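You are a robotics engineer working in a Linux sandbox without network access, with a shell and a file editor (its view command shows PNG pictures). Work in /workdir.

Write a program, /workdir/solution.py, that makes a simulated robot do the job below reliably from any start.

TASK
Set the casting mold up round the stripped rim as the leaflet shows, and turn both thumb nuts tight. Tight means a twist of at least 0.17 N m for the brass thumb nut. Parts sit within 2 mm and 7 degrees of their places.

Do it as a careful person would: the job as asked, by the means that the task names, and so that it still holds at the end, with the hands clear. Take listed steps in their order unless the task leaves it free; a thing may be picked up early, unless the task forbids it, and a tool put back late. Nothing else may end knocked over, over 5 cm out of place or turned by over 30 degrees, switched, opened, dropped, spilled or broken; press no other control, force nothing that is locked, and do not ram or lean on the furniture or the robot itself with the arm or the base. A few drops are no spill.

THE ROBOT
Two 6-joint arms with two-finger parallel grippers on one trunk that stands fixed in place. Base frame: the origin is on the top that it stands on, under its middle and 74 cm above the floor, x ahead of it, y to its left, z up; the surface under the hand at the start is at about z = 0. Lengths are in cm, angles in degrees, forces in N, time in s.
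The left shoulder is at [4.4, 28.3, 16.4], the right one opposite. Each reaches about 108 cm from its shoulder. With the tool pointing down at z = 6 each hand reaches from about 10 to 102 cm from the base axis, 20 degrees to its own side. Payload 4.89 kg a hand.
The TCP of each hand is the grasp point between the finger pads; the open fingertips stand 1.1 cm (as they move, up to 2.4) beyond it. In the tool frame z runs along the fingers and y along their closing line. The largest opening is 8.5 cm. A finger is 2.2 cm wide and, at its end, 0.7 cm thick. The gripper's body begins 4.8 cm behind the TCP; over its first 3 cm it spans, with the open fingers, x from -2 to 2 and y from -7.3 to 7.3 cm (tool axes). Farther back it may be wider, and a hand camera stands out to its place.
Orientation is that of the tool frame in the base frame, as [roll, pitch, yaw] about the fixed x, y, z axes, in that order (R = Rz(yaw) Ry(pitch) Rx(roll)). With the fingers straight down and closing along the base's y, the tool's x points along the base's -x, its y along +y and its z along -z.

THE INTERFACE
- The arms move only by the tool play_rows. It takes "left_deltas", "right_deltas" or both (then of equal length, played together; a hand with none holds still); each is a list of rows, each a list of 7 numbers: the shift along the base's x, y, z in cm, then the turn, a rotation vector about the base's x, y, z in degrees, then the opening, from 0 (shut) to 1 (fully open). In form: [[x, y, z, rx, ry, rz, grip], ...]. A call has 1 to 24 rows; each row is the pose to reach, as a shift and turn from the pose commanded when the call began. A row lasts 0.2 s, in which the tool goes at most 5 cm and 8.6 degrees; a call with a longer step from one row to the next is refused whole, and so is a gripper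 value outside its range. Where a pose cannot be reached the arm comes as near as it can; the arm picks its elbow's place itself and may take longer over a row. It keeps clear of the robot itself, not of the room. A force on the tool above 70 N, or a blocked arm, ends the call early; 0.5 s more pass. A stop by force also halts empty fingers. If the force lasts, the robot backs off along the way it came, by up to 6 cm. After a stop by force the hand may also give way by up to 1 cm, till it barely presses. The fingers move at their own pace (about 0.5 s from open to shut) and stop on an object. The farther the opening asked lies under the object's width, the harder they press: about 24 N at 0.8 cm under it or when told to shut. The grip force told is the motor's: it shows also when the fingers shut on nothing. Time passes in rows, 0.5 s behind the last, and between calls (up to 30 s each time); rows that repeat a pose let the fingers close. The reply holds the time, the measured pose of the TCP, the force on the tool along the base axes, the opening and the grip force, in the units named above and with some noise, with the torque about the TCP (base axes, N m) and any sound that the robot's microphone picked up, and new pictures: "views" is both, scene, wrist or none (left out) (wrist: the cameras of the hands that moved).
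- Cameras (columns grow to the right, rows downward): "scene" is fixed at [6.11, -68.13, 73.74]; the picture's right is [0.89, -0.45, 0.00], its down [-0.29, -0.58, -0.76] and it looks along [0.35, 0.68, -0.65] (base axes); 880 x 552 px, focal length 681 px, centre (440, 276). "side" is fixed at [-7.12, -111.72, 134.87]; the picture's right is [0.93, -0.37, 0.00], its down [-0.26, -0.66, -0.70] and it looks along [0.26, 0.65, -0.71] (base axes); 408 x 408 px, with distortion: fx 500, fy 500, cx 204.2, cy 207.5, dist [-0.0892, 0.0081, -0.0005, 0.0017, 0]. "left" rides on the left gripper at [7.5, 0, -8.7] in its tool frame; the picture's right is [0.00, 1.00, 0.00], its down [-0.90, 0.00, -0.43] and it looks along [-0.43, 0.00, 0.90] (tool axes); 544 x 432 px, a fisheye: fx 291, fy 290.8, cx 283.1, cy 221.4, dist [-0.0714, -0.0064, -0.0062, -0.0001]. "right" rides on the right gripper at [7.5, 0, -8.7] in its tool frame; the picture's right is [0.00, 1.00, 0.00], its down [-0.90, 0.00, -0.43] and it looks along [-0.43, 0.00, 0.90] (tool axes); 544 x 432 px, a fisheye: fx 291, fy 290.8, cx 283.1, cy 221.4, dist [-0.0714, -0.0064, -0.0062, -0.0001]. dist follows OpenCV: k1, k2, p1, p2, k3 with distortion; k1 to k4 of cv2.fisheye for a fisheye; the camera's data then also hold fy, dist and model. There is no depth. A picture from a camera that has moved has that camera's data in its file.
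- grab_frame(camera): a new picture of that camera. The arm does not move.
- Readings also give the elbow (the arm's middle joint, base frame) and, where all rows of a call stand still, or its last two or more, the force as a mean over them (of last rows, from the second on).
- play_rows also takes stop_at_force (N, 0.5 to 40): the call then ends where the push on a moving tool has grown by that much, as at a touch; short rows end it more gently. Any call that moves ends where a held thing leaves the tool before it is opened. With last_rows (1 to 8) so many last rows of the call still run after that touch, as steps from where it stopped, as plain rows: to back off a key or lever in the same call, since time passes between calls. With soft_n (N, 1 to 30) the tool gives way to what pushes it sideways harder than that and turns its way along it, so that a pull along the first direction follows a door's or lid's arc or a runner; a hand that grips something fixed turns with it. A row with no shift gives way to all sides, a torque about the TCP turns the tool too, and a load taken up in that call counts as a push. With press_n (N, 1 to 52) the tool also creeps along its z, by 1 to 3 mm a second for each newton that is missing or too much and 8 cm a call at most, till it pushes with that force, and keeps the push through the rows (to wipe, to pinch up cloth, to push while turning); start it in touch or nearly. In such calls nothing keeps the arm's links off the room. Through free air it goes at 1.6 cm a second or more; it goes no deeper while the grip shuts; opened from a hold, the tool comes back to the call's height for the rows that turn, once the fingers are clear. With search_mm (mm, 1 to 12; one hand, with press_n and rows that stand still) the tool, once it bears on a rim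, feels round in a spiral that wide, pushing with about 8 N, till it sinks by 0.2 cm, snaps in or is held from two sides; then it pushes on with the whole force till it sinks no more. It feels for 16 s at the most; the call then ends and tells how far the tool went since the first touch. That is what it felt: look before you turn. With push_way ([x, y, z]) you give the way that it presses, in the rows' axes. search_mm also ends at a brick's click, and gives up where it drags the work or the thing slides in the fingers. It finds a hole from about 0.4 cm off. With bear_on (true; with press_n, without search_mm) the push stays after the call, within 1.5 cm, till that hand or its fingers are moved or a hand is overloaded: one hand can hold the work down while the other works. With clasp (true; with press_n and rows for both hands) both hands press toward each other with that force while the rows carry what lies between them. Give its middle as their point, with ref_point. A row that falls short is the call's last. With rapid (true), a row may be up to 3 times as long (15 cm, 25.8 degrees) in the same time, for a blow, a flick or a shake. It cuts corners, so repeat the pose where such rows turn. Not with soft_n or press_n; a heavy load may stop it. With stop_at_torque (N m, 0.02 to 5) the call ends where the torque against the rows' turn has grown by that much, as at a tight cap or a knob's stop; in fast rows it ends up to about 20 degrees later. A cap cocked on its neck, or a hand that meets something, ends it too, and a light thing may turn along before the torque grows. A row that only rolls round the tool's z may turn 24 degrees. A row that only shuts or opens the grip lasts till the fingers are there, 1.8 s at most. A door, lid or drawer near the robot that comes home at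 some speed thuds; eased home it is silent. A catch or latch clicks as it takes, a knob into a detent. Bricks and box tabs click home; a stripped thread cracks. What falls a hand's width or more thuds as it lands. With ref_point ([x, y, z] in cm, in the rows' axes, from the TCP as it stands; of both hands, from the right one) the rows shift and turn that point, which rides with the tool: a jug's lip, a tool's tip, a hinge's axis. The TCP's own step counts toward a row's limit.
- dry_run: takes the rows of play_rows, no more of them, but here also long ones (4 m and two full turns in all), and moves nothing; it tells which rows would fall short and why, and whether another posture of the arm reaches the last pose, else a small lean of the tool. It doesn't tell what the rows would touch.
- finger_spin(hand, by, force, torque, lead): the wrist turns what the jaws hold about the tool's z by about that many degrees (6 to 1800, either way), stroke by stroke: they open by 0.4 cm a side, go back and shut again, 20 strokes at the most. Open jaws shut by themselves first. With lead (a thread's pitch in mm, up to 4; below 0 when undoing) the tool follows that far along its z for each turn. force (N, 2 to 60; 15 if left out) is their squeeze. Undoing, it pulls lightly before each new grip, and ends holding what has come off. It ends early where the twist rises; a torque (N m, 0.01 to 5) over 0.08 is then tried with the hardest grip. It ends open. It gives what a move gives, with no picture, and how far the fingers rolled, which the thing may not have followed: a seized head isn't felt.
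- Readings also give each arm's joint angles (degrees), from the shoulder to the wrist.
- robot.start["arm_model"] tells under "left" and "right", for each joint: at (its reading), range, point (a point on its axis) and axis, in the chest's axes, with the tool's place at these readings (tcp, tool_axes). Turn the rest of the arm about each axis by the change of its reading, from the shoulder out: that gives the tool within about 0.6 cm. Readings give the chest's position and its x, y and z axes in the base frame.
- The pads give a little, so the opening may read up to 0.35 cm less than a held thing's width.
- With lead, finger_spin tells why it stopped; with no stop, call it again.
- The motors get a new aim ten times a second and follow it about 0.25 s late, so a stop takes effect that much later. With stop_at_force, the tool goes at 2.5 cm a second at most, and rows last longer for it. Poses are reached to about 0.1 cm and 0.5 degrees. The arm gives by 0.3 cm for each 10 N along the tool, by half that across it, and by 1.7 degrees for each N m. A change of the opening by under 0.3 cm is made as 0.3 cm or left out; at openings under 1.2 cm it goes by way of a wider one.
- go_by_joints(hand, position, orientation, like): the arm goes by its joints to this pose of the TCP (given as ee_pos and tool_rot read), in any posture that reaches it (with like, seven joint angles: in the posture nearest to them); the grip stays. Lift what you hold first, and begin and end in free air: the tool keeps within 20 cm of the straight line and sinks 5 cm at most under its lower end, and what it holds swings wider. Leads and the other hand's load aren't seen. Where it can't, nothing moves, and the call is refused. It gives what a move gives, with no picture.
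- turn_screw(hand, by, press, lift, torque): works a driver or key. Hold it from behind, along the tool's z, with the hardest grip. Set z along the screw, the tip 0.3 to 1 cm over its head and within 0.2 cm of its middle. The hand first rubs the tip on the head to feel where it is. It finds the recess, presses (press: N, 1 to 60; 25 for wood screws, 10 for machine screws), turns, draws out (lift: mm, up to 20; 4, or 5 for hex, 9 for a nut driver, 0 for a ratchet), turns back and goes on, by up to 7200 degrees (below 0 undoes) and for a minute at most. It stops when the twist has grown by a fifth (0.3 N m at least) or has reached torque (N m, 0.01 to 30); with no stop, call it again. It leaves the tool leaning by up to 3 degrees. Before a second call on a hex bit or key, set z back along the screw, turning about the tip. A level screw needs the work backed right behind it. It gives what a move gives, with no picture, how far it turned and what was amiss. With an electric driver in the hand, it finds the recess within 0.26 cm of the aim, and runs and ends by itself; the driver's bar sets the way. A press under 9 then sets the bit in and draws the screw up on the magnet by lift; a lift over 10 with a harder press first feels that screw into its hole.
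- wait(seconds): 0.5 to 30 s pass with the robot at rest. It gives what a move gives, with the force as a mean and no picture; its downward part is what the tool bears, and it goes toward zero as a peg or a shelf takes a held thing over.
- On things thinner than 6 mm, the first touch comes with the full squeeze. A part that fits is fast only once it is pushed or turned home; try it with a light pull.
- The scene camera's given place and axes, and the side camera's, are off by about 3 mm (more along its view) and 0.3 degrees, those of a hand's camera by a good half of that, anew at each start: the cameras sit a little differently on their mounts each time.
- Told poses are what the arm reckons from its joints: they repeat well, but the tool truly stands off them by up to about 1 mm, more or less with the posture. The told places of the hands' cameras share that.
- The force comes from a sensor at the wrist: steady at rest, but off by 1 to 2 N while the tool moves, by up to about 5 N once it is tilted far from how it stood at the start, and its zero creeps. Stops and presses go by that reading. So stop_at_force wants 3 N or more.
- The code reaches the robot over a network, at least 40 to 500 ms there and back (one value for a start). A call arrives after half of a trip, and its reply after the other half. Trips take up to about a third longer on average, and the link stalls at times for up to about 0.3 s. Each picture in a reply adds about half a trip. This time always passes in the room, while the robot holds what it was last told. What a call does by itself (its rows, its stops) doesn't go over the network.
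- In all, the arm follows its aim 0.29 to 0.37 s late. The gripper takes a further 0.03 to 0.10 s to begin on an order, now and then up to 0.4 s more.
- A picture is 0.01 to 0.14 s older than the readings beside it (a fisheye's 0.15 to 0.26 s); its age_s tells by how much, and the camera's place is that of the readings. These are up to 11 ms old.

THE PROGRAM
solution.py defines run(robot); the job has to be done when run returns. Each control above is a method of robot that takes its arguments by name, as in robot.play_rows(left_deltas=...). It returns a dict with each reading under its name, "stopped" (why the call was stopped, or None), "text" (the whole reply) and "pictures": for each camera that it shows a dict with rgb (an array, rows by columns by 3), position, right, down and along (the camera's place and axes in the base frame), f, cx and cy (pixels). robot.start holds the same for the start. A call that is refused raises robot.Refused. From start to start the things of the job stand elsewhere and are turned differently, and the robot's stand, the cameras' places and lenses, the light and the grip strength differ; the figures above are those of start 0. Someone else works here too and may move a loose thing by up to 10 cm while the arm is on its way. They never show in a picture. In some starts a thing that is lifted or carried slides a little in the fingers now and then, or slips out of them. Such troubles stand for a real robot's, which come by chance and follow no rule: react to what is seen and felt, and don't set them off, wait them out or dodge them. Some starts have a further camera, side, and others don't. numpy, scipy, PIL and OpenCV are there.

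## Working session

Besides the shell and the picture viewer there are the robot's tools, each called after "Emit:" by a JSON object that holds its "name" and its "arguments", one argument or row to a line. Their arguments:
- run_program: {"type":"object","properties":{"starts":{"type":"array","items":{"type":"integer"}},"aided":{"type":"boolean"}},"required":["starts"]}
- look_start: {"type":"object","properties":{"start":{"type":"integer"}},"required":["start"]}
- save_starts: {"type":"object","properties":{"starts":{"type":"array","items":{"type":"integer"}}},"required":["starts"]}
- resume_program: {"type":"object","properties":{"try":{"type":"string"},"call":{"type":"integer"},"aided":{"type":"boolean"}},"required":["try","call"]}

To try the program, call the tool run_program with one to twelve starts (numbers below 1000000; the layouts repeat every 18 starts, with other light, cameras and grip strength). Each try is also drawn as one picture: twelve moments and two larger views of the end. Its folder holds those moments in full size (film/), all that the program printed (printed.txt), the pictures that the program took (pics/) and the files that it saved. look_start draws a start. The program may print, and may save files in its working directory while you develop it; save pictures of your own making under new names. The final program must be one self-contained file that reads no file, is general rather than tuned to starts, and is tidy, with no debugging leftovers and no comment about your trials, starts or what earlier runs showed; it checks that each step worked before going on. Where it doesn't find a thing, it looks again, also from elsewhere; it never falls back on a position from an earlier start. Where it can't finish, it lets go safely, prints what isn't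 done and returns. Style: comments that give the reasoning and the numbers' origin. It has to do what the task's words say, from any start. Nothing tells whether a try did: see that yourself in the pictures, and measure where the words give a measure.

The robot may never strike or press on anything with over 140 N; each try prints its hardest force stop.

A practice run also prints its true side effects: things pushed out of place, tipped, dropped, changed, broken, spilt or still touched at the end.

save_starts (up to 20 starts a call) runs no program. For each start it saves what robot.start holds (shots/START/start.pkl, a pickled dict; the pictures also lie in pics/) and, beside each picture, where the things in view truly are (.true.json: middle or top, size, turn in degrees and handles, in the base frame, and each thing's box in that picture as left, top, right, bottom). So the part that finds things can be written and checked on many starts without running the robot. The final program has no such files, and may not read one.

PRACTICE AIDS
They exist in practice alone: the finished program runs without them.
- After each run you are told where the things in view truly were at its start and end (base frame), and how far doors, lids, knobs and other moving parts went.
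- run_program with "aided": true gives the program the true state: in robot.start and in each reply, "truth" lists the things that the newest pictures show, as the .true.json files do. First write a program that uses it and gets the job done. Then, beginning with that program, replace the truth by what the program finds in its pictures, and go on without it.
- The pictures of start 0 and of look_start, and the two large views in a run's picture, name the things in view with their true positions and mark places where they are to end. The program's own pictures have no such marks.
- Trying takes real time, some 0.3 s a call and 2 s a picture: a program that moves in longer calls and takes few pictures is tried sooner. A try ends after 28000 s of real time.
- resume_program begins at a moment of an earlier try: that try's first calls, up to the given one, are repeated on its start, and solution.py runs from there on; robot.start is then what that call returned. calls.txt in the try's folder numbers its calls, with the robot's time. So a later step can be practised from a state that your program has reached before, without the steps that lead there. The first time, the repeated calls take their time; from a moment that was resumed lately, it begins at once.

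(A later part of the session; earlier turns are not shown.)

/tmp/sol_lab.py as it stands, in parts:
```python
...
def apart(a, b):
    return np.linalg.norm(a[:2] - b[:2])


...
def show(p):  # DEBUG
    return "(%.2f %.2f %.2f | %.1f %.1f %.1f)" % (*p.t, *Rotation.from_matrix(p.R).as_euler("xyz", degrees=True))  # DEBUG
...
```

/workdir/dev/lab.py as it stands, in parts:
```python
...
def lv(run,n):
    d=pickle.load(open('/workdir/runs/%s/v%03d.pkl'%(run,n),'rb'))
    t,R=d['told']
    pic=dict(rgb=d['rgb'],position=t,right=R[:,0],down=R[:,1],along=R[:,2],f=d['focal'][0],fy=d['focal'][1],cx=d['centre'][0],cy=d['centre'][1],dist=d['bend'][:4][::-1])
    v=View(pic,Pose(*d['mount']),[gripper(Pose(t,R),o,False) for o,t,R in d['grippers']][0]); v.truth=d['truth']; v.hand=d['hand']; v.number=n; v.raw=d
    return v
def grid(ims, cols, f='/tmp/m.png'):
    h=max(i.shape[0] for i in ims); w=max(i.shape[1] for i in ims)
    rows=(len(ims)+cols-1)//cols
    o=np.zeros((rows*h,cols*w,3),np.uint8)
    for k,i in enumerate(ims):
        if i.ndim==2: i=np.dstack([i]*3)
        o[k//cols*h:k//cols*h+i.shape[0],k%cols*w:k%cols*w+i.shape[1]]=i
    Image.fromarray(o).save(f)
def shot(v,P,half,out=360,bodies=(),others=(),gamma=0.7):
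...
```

```bash
cd /workdir; head -18 runs/016_start0/printed.txt | cut -c1-1200; grep -v "measure\|^slot" runs/016_start1/printed.txt | cut -c1-250 | head -52; grep -A6 "locate 66" runs/016_start2/printed.txt | cut -c1-200; grep -n " 1.47 " runs/016_start2/trace.txt | cut -c1-250
```

```text
{'left': {'at': [6.58, -2.95, 0.0, 97.05, 94.03, 89.87, 6.57], 'range': [[-170.0, 170.0], [-95.0, 112.0], [0.0, 0.0], [2.0, 164.0], [-66.0, 273.0], [-170.0, 170.0], [-175.0, 175.0]], 'point': [[6.0, 42.0, 0.0], [4.42, 28.29, 0.0], [4.42, 28.29, 0.0], [3.75, 41.56, 42.45], [42.59, 37.07, 39.65], [41.13, 24.46, 39.65], [51.05, 23.29, 29.63]], 'axis': [[0.0, 0.0, -1.0], [0.1146, 0.9934, 0.0], [0.0, 0.0, 0.0], [0.1146, 0.9934, 0.0], [-0.1146, -0.9934, 0.0], [0.9934, -0.1146, -0.0013], [0.0015, 0.002, 1.0]], 'slides': [False, False, False, False, False, False, False], 'tcp': [51.03, 23.26, 15.43], 'tool_axes': [[-1.0, 0.0003, 0.0015], [0.0002, 1.0, -0.002], [-0.0015, -0.002, -1.0]]}, 'right': {'at': [0.66, -8.57, 0.0, 102.3, 93.65, 90.0, 0.72], 'range': [[-170.0, 170.0], [-95.0, 112.0], [0.0, 0.0], [2.0, 164.0], [-66.0, 273.0], [-170.0, 170.0], [-175.0, 175.0]], 'point': [[6.0, -42.0, 0.0], [5.84, -28.2, 0.0], [5.84, -28.2, 0.0], [-0.34, -41.37, 42.03], [38.77, -40.92, 39.48], [38.62, -28.22, 39.48], [48.61, -28.11, 29.47]], 'axis': [[0.0, 0.0, 1.0], [-0.0116, 0.9999, 0.0], [0.0, 0.0, 0.0], [-0.0116, 0.9999, 0.0], [0.0116, -0.9999, 0.0], [-0.9999, -0.0116, 0.0012], [-0.0012, 0.0, -1.0]]
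left idle at 37 112 view 1 [16.6, -31.8, 56.28] [-133.2, -20.2, 0.0, 107.4, 87.2, 90.2, -21.2]
  z 3 x10: 22 26 22 | x16: 30 30 30 | x22: 34 38 34 | x30: 42 46 46 | x40: 42 42 42
  z 13 x10: 26 30 26 | x16: 30 30 30 | x22: 34 34 30 | x30: 38 38 38 | x40: 38 38 38
  z 29 x10: 22 22 22 | x16: 22 22 22 | x22: 22 22 22 | x30: 26 26 26 | x40: 34 34 34
left idle at 48 112 view 2 [8.39, -40.0, 58.81] [-128.2, -4.1, 0.0, 95.0, 90.8, 90.1, -16.2]
  z 3 x10: 22 26 22 | x16: 30 30 30 | x22: 34 38 34 | x30: 42 46 46 | x40: 42 42 42
  z 13 x10: 26 30 26 | x16: 30 30 30 | x22: 34 34 30 | x30: 38 42 42 | x40: 38 38 38
  z 29 x10: 30 30 30 | x16: 30 30 30 | x22: 34 34 34 | x30: 38 38 38 | x40: 34 34 34
left idle at 56 112 view 3 [3.49, -46.6, 58.61] [-125.8, 7.1, 0.0, 83.6, 90.5, 90.1, -13.8]
  z 3 x10: 22 26 22 | x16: 30 30 30 | x22: 34 34 30 | x30: 38 42 42 | x40: 42 42 42
  z 13 x10: 26 30 26 | x16: 30 30 30 | x22: 34 34 30 | x30: 42 42 42 | x40: 38 38 38
  z 29 x10: 34 34 34 | x16: 38 38 34 | x22: 38 38 38 | x30: 38 38 38 | x40: 34 34 34
left idle at 48 135 view 4 [9.2, -41.09, 58.81] [-151.1, -4.3, 0.0, 95.3, 91.2, 90.1, -16.2]
  z 3 x10: 22 26 22 | x16: 30 30 30 | x22: 34 38 38 | x30: 46 46 46 | x40: 42 42 42
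  z 13 x10: 26 30 26 | x16: 30 30 30 | x22: 38 38 38 | x30: 42 42 42 | x40: 38 38 38
  z 29 x10: 30 30 30 | x16: 30 30 30 | x22: 38 38 38 | x30: 38 38 38 | x40: 34 34 34
left hand would fall short: row 9, 10, 11 (row 9: joint 3 at its end (1 is at the shoulder); short by 3.0 cm and 0.0 degrees; no clear posture reaches the last pose from here)
mount left (0.07 0.10 0.00 | 0.1 -0.2 0.0) (38.32 -4.05 0.59 | 0.0 -0.0 -90.0) 0.84
bench base (38.29 -4.09 0.64 | 0.0 -0.0 -90.0) stand (30.31 22.44 0.55 | 0.0 -0.0 90.0) leaflet (51.60 -4.40 0.60 | 0.0 0.0 0.0) board x 17.8
   PLATE 44.4 23.4; FRAME 38.2 -22.6; CONE 11.6 -0.8; RIM 19.4 13.6; NUT 25.4 -29.6; NUT 29.2 -12.6; DOME 21.6 -6.4; DOME 16.4 -2.8; LONG_WALL 35.4 22.4; LONG_WALL 32.0 22.4; SHORT_WALL 28.6 22.4; SHORT_WALL 25.2 22.4
  locate 13 plate (44.64 23.65 0.51 | -0.3 -0.1 159.7) [0.65]
  pins [0.19 0.65]
  grip left (44.62 23.67 2.79 | 179.9 0.2 159.6) 5.92 [-0.4  0.1  0.8]
  in hand 15 (-0.01 0.03 -0.11 | -0.1 0.6 -0.3) [ 0.    0.03 -0.11] [0.62 0.31 0.2 ]
plate (0.12, 0, 0) 4 2 touched True z 3.94 -> 0.03 t 8.8 5.92 [-0.04  0.03  0.01] : it sank and bears again, or is held from two sides; the comm [([38.3, -4.0, 4.4], -90.0, 0), ([38.3, -4.0, 2.7], -90.0, 0)]
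  in hand 16 (0.02 0.00 0.09 | 0.0 -1.1 0.2) [-0.01  0.    0.09] [0.63 0.64 0.23]
plate (-0.12, 0, 0) 4 2 touched True z 3.90 -> 3.84 t 10.7 5.92 [ 0.18 -0.05  0.03]  [([38.3, -4.0, 4.4], -90.0, 0), ([38.4, -2.9, 6.6], -86.0, 2)]
  in hand 17 (-0.03 0.03 -0.01 | -0.1 0.5 0.0) [-0.02  0.03 -0.01] [0.6  0.46 0.31]
plate (0, 0.12, 0) 4 2 touched True z 3.95 -> 3.90 t 5.1 5.92 [ 0.03  0.13 -0.05]  [([38.3, -4.0, 4.4], -90.0, 0), ([37.9, -3.7, 6.7], -94.0, 0)]
  in hand 18 (0.01 -0.02 -0.01 | -0.0 0.1 -0.0) [ 0.01 -0.02 -0.01] [0.6  0.6  0.26]
plate (0.1, -0.12, 0) 4 2 touched True z 3.94 -> 0.13 t 8.5 5.92 [ 0.13 -0.06  0.02] : it sank and bears again, or is held from two sides; the comm [([38.3, -4.0, 4.4], -90.0, 0), ([38.3, -4.0, 2.9], -90.0, 2)]
  in hand 19 (-0.02 0.01 0.03 | -0.0 -0.1 0.1) [-0.02  0.01  0.03] [0.59 0.58 0.26]
plate (0, 0, 1.2) 4 2 touched True z 3.95 -> 0.20 t 10.3 5.92 [-0.06  0.03 -0.01] : it sank and bears again, or is held from two sides; the comm [([38.3, -4.0, 4.4], -90.0, 0), ([38.2, -4.0, 3.0], -90.0, 3)]
  in hand 20 (0.03 0.00 0.00 | 0.0 -0.2 -0.0) [0.02 0.   0.  ] [0.58 0.58 0.21]
plate (0.15, 0, 0) 3 3 touched True z 3.90 -> 0.02 t 9.7 5.92 [-0.04 -0.04  0.05] : it sank and bears again, or is held from two sides; the comm [([38.3, -4.0, 4.4], -90.0, 0), ([38.3, -4.0, 2.8], -90.0, 1)]
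  in hand 21 (0.00 -0.03 -0.05 | -0.0 -0.1 0.0) [ 0.   -0.03 -0.05] [0.58 0.55 0.2 ]
plate (-0.15, 0.1, 0) 3 3 touched True z 3.95 -> 0.03 t 10.6 5.92 [ 0.11  0.02 -0.02] : it sank and bears again, or is held from two sides; the comm [([38.3, -4.0, 4.4], -90.0, 0), ([38.3, -4.0, 2.8], -90.0, 1)]
  in hand 22 (-0.01 0.01 0.04 | -0.0 0.4 0.1) [-0.    0.01  0.04] [0.61 0.59 0.18]
plate (0.15, 0.1, 0) 5 3 touched True z 3.96 -> -0.03 t 11.2 5.92 [0.12 0.01 0.01] : it sank and bears again, or is held from two sides; the comm [([38.3, -4.0, 4.4], -90.0, 0), ([38.2, -4.0, 2.7], -90.0, 1)]
  in hand 23 (-0.00 0.03 -0.04 | -0.0 0.3 -0.0) [ 0.01  0.04 -0.04] [0.59 0.41 0.21]
plate (-0.15, -0.1, 0.5) 5 3 touched True z 3.93 -> -0.04 t 8.5 5.92 [ 0.05 -0.03  0.01] : it sank and bears again, or is held from two sides; the comm [([38.3, -4.0, 4.4], -90.0, 0), ([38.3, -4.1, 2.7], -90.0, 0)]
  in hand 24 (0.01 -0.02 0.01 | -0.1 0.4 -0.0) [ 0.02 -0.02  0.01] [0.62 0.63 0.22]
  down [-0.01  0.02  0.04] above -0.04 (38.32 -4.04 3.96 | -179.8 1.1 90.0)
  locate 25 long wall (35.54 22.43 0.98 | -1.5 0.2 89.9) [0.93]
  grip left (35.37 22.49 6.55 | -179.8 -0.1 89.9) 0.48 [0.1 0.2 0.2]
  in hand 27 (0.05 0.02 0.04 | 0.0 -0.5 0.1) [0.02 0.02 0.04] [0.87 0.86 0.85]
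long wall (0.13, 0, 0) 4 2 touched True z 3.88 -> 3.78 t 17.5 0.52 [-0.08 -0.03  0.05]  [([38.3, -4.0, 4.4], -90.0, 0), ([32.0, 22.5, 3.2], -90.0, 0), ([41.5, -4.7, 7.9], 88.0, 2)]
  in hand 28 (-0.03 -0.03 0.10 | 0.1 0.5 -0.0) [-0.   -0.04  0.1 ] [0.83 0.83 0.83]
long wall (0, 0.13, 0) 4 2 touched True z 3.69 -> -0.15 t 9.5 0.48 [-0.01 -0.02  0.02] : it sank and bears again, or is held from two sides; the comm [([38.3, -4.0, 4.4], -90.0, 0), ([32.0, 22.5, 3.2], -90.0, 0), ([41.6, -4.0, 4.0], 90.0, 0)]
  in hand 29 (0.02 0.01 -0.05 | 0.0 -0.3 -0.0) [ 0.    0.01 -0.05] [0.84 0.86 0.85]
long wall (-0.13, -0.13, 0) 4 3 touched True z 3.60 -> -0.15 t 22.5 0.52 [0.04 0.01 0.54]  [([38.3, -4.0, 4.4], -90.0, 0), ([32.0, 22.5, 3.2], -90.0, 0), ([41.6, -3.9, 4.0], 90.0, 0)]
  in hand 30 (-0.03 -0.00 0.33 | 0.1 0.7 -0.0) [ 0.01 -0.01  0.33] [0.8  0.83 0.85]
long wall (0, 0, 1.5) 4 3 touched True z 3.39 -> -0.48 t 7.8 0.48 [ 0.07 -0.04  0.01] : it sank and bears again, or is held from two sides; the comm [([38.3, -4.0, 4.4], -90.0, 0), ([32.0, 22.5, 3.2], -90.0, 0), ([41.6, -4.0, 4.0], 90.0, 0)]
  in hand 31 (0.04 -0.01 -0.10 | 0.0 -0.1 0.1) [ 0.03 -0.01 -0.1 ] [0.89 0.89 0.88]
  down [ 0.    0.03 -3.55] above 3.55 (41.57 -4.08 11.24 | 179.9 0.9 -89.7)
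  search [-0.22 -0.02  0.35] above -0.35 None
  locate 32 short wall (28.44 22.34 0.93 | 2.8 1.2 89.4) [0.85]
  grip left (28.27 22.56 6.24 | 179.5 0.2 179.7) 5.68 [ 0.1 -0.5 -0.1]
  in hand 34 (-0.08 -0.05 0.56 | -0.0 1.3 0.1) [-0.01 -0.05  0.57] [0.25 0.36 0.44]
short wall (0.13, 0, 0) 4 2 touched False z 3.46 -> 3.46 t 0.0 5.68 [ 0.07 -0.09  0.03]  [([38.3, -3.9, 4.4], -89.0, 0), ([25.2, 22.5, 3.2], -90.0, 0), ([38.1, 1.2, 8.1], -180.0, 1)]
  in hand 35 (0.01 -0.01 -0.22 | 0.1 0.0 -0.1) [ 0.01 -0.02 -0.22] [0.43 0.35 0.27]
short wall (0, 0.13, 0) 4 2 touched False z 3.51 -> 3.51 t 0.0 5.68 [ 0.07 -0.03  0.02]  [([38.3, -3.9, 4.4], -89.0, 0), ([25.2, 22.5, 3.2], -90.0, 0), ([38.2, 1.4, 8.0], -180.0, 1)]
  in hand 36 (0.01 -0.01 -0.05 | -0.0 -0.1 0.0) [ 0.   -0.   -0.05] [0.44 0.43 0.26]
short wall (-0.13, -0.13, 0) 4 3 touched False z 3.61 -> 3.61 t 0.0 5.68 [ 0.04 -0.01  0.01]  [([38.3, -3.9, 4.4], -89.0, 0), ([25.2, 22.5, 3.2], -90.0, 0), ([38.0, 1.5, 8.0], -180.0, 1)]
  in hand 37 (0.00 -0.01 -0.03 | 0.0 0.8 -0.0) [ 0.05 -0.02 -0.03] [0.49 0.45 0.27]
short wall (0, 0, 1.5) 4 3 touched True z 3.63 -> 0.68 t 7.8 5.68 [ 0.1  -0.08  0.03] : it sank and bears again, or is held from two sides; the comm [([38.3, -3.9, 4.4], -89.0, 0), ([25.2, 22.5, 3.2], -90.0, 0), ([38.2, 1.4, 5.0], -179.0, 2)]
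  in hand 38 (0.00 0.00 -0.00 | 0.0 0.0 0.0) [0. 0. 0.] [0.35 0.29 0.36]
  down [-0.3  -0.07 -4.39] above 3.70 (38.23 1.14 11.79 | -179.8 2.5 -89.1)
  in hand 39 (-0.06 0.01 0.00 | 0.0 1.4 -0.0) [0.03 0.01 0.  ] [0.47 0.35 0.4 ]
  locate 66 nut (27.92 -5.29 0.61 | -0.7 0.5 -0.0) [0.81]
  grip left (27.92 -5.28 3.40 | 180.0 0.0 59.9) 1.47 [0.6 0.8 0.6]
trouble the fingers didn't close on it
  locate 68 frame (42.85 -26.97 0.59 | 0.1 0.0 89.9) [0.9]
  grip left (42.87 -26.96 2.02 | 179.9 0.2 89.7) 8.19 [0.9 1.1 1.8]
DROP 9 frame 6 8 [([39.4, -11.6, 5.4], -90.0, 34)] first view 70
last survey ends 81
115:115 293.8 left play_rows {'left_deltas': 5} (31.85 22.58 8.41 | 179.9 0.0 89.9) 1.47 [0.6 0.2 0.2] []
116:116 296.1 left play_rows {'left_deltas': 8, 'stop_at_force': 4} (31.85 22.57 6.56 | 179.9 0.0 89.9) 1.47 [0.6 0.2 0.9] []
130:130 329.0 left play_rows {'left_deltas': 2} (27.92 -5.28 3.40 | 180.0 0.0 59.9) 1.47 [0.6 0.8 0.6] []
```

```bash
cd /workdir/dev && cat > l23.py <<'EOF'
from lab import *
ims=[lv('016_start0',n).image.astype(np.uint8)[::2,::2] for n in range(1,9)]
grid(ims,4,'/tmp/m2.png')
ims=[]
for run,ns in (('016_start2',(41,48,55,62,71,73)),('016_start4',(21,35,49,56,77,83))):
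    for n in ns:
        v=lv(run,n); im=v.image.astype(np.uint8).copy(); cv2.putText(im,str(n),(60,60),0,0.7,(255,255,255),2); ims.append(im[20:-60,70:-50])
grid(ims,4)
EOF
python3 l23.py
```

```text
(no output)
```

View /tmp/m.png

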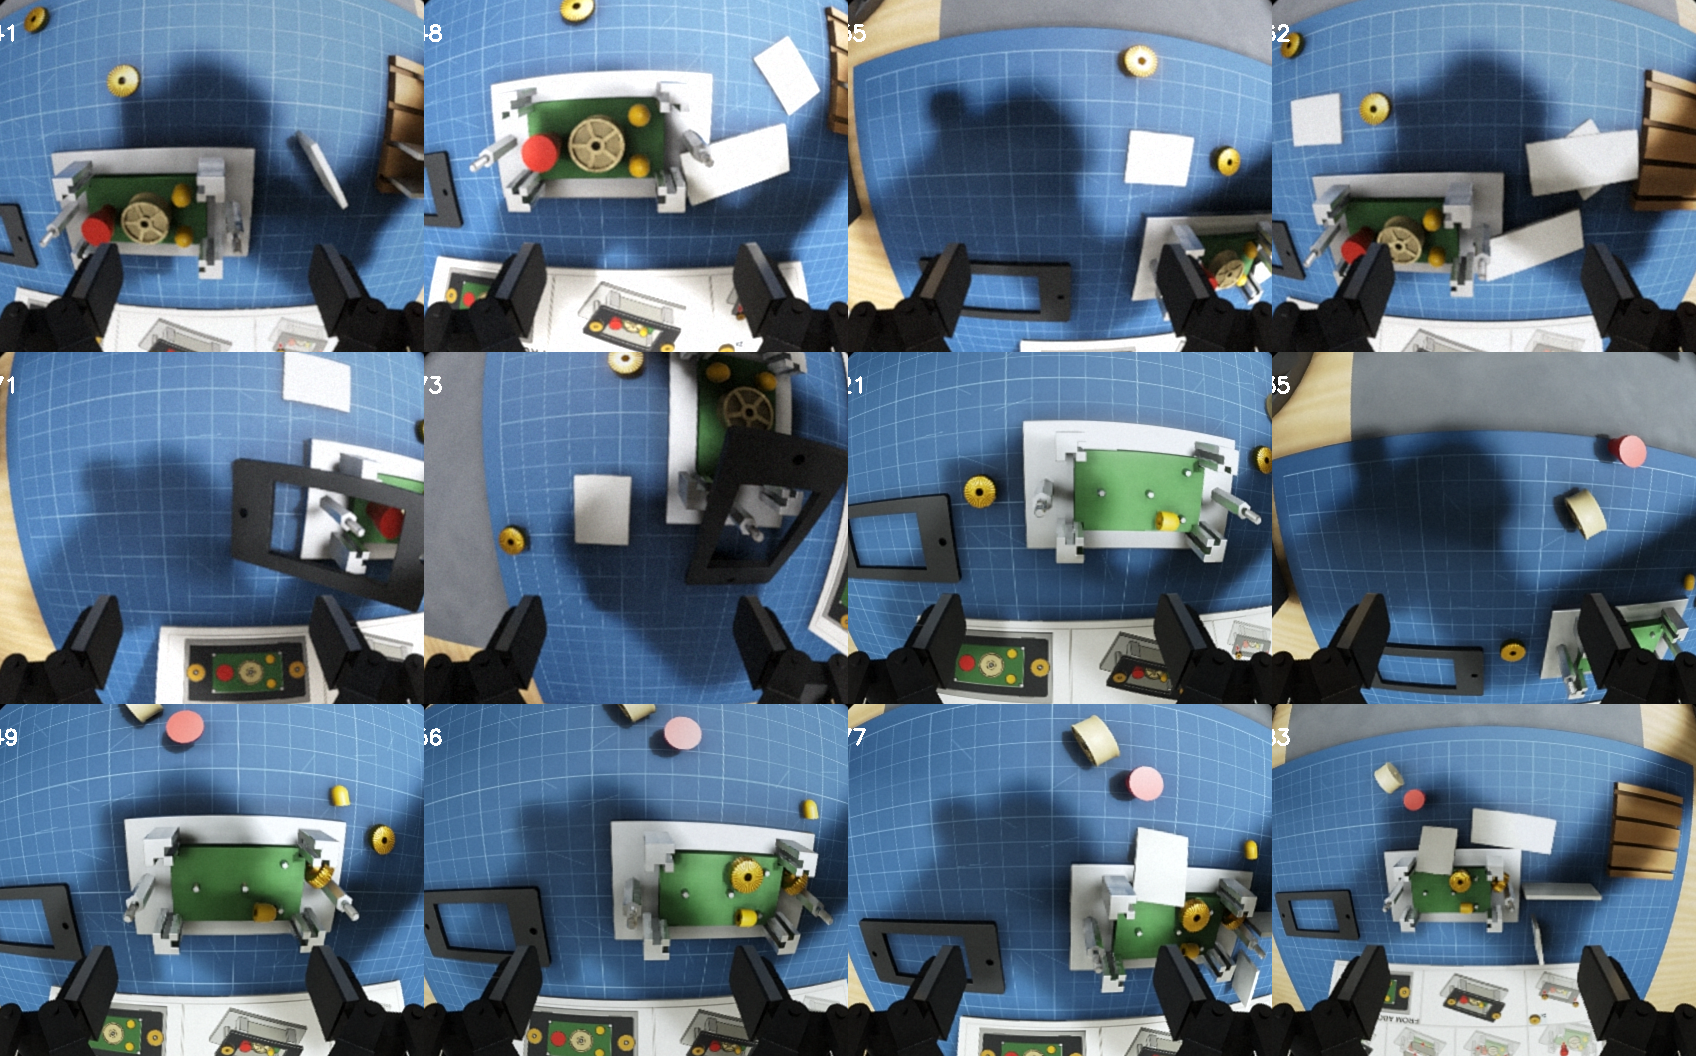

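View /tmp/m2.png

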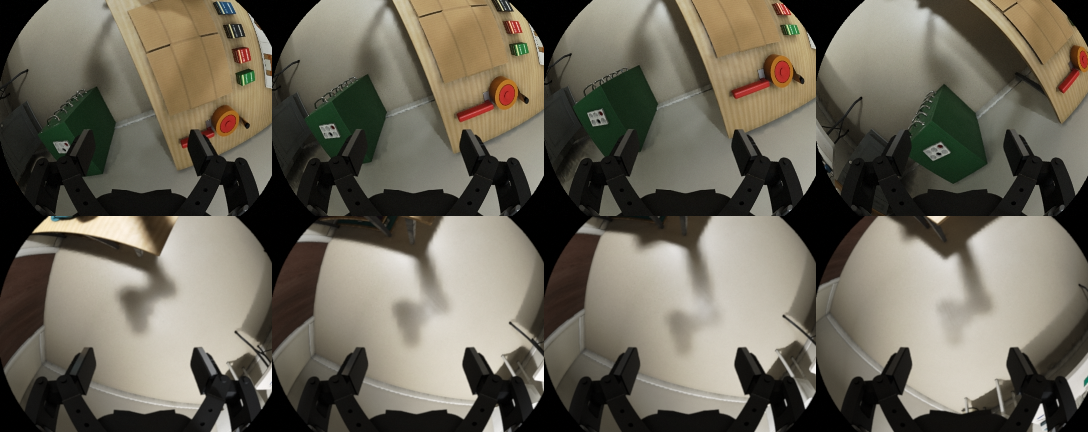

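```bash
cd /workdir/dev && cat > l24.py <<'EOF'
from lab import *
ims=[]
for run,ns in (('016_start1',(34,37,38,39)),('015_start0',(49,56,66,71)),('015_start3',(45,50,20,25))):
    for n in ns:
        v=lv(run,n); T=v.own_hand.pose
        print(run,n,show(T),[(t['name'][:6],t['centre'],t['yaw'],t['tilt']) for t in v.truth if t['centre'][2]>5 and apart(np.array(t['centre']),T.t)<3])
        ims.append(shot(v,T((0.5,0,3)),100,400))
grid(ims,4)
EOF
python3 l24.py
```

```text
016_start1 34 (38.08 1.63 12.18 | 179.4 0.2 89.3) [('short ', [38.1, 1.3, 9.1], 180.0, 0)]
016_start1 37 (38.14 1.73 12.50 | 179.5 1.4 89.8) [('short ', [38.2, 1.3, 9.5], -180.0, 1)]
016_start1 38 (38.33 1.11 12.43 | -179.8 2.6 -89.3) [('short ', [38.3, 2.4, 9.7], 0.0, 37)]
016_start1 39 (38.16 1.00 12.39 | 180.0 2.3 -89.5) [('short ', [38.2, 2.6, 10.0], 0.0, 54)]
015_start0 49 (38.28 1.28 12.04 | 179.6 -0.2 -90.3) [('short ', [38.3, 1.3, 8.4], 0.0, 1)]
015_start0 56 (38.25 -9.23 12.05 | 179.9 0.2 89.8) [('short ', [38.3, -9.3, 8.9], -180.0, 0)]
015_start0 66 (34.93 -3.94 12.38 | 180.0 0.0 89.7) [('long m', [35.0, -4.0, 8.4], -90.0, 0)]
015_start0 71 (34.95 -3.92 12.37 | -179.8 0.1 90.3) [('long m', [35.0, -4.0, 9.1], -90.0, 0)]
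015_start3 45 (38.28 -3.67 12.20 | 179.8 0.3 -90.3) [('short ', [38.3, -3.7, 8.9], 180.0, 0)]
015_start3 50 (38.14 -14.33 12.14 | -179.9 -0.1 89.3) [('short ', [38.1, -14.3, 9.0], 0.0, 0)]
015_start3 20 (40.22 -5.88 7.42 | 180.0 0.0 59.6) [('yellow', [40.2, -5.9, 5.5], -40.0, 0)]
015_start3 25 (36.62 -6.06 7.44 | 179.8 0.1 89.2) [('yellow', [36.6, -6.0, 5.7], 70.0, 4)]
```

View /tmp/m.png

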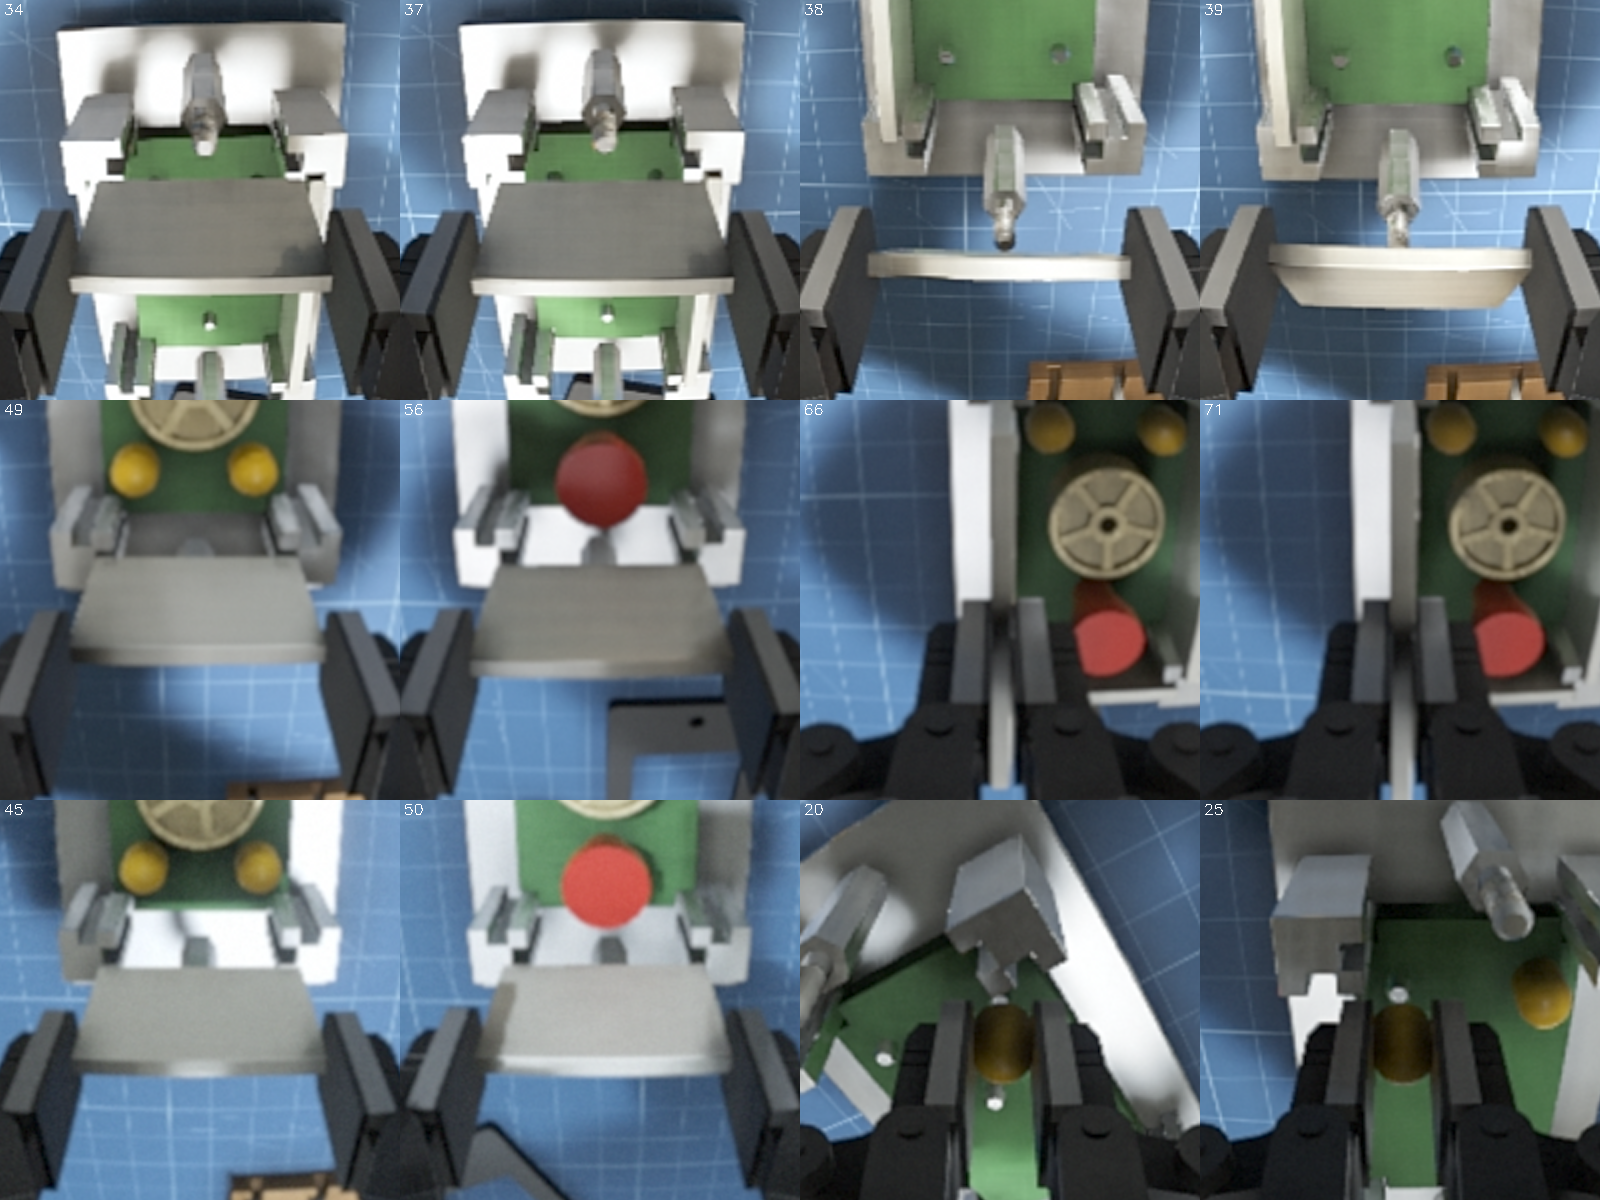

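```bash
cd /workdir/dev && cat > l25.py <<'EOF'
from lab import *
ims=[]
run='016_start4'
for n in (35,36,37,38,42,43,44,45):
    v=lv(run,n); ims.append(shot(v,(23.9,-11,2.3),45,300))
for n in (49,50,51,52):
    v=lv(run,n); ims.append(shot(v,(37,1.9,3.1),35,300))
for n in (57,58,32,33):
    v=lv(run,n); ims.append(shot(v,(36.6,-2.8,3.7) if n>50 else (28.6,11.4,1.5),45,300))
v=lv(run,36); print([t for t in v.truth if 'rim' in t['name']])
grid(ims,4)
EOF
python3 l25.py
```

```text
[{'name': 'stripped master rim', 'centre': [23.9, -11.0, 2.3], 'size': [3.6, 3.4, 1.8], 'yaw': 30.0, 'tilt': 90, 'foot_top_z': [-0.1, 4.7]}]
```

View /tmp/m.png

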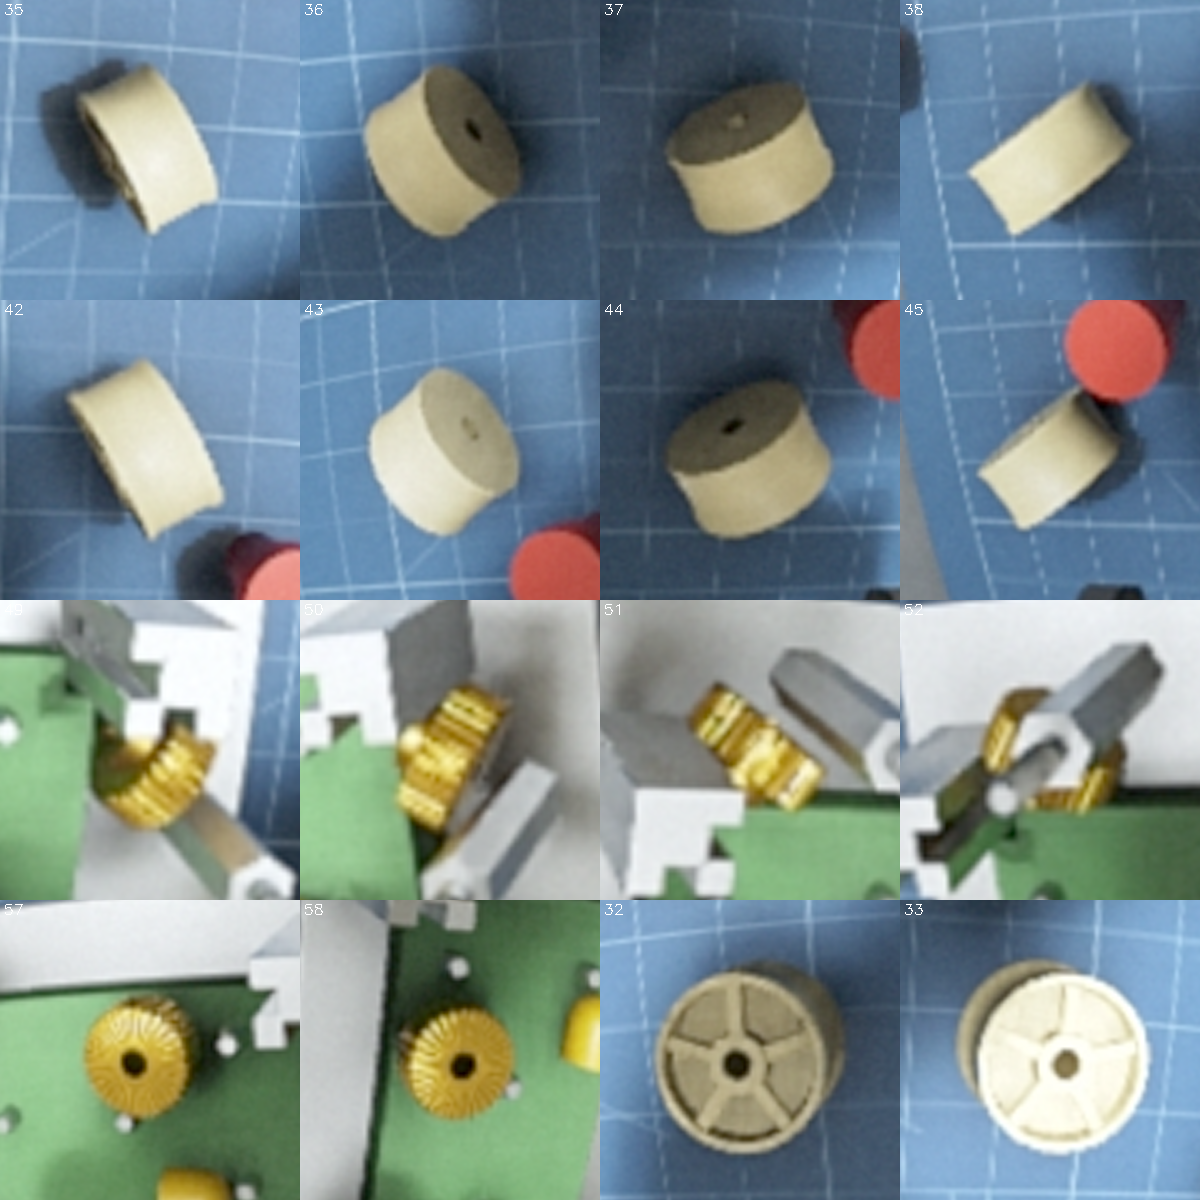

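```bash
cd /workdir; ls; cat build.sh; wc -l src/*.py
```

```text
build.sh
dev
pics
runs
shots
solution.py
src
start0
#!/bin/bash
# usage: build.sh exp <file> | dev ['python lines'] | final
cd /workdir
case $1 in
 exp) cat src/[0a-y]_*.py src/z_debug.py $2 > solution.py;;
 dev) (cat src/[0a-y]_*.py src/z_debug.py; echo "$2") > solution.py;;
 final) cat src/[0a-y]_*.py | grep -v '# DEBUG$' > solution.py;;
esac
python3 -c "import ast;ast.parse(open('solution.py').read())" && wc -l solution.py
  250 src/a_geometry.py
  147 src/b_parts.py
  136 src/c_vision.py
   96 src/d_finding.py
  153 src/e_hands.py
  209 src/f_bench.py
  407 src/g_job.py
   44 src/z_debug.py
 1442 total
```

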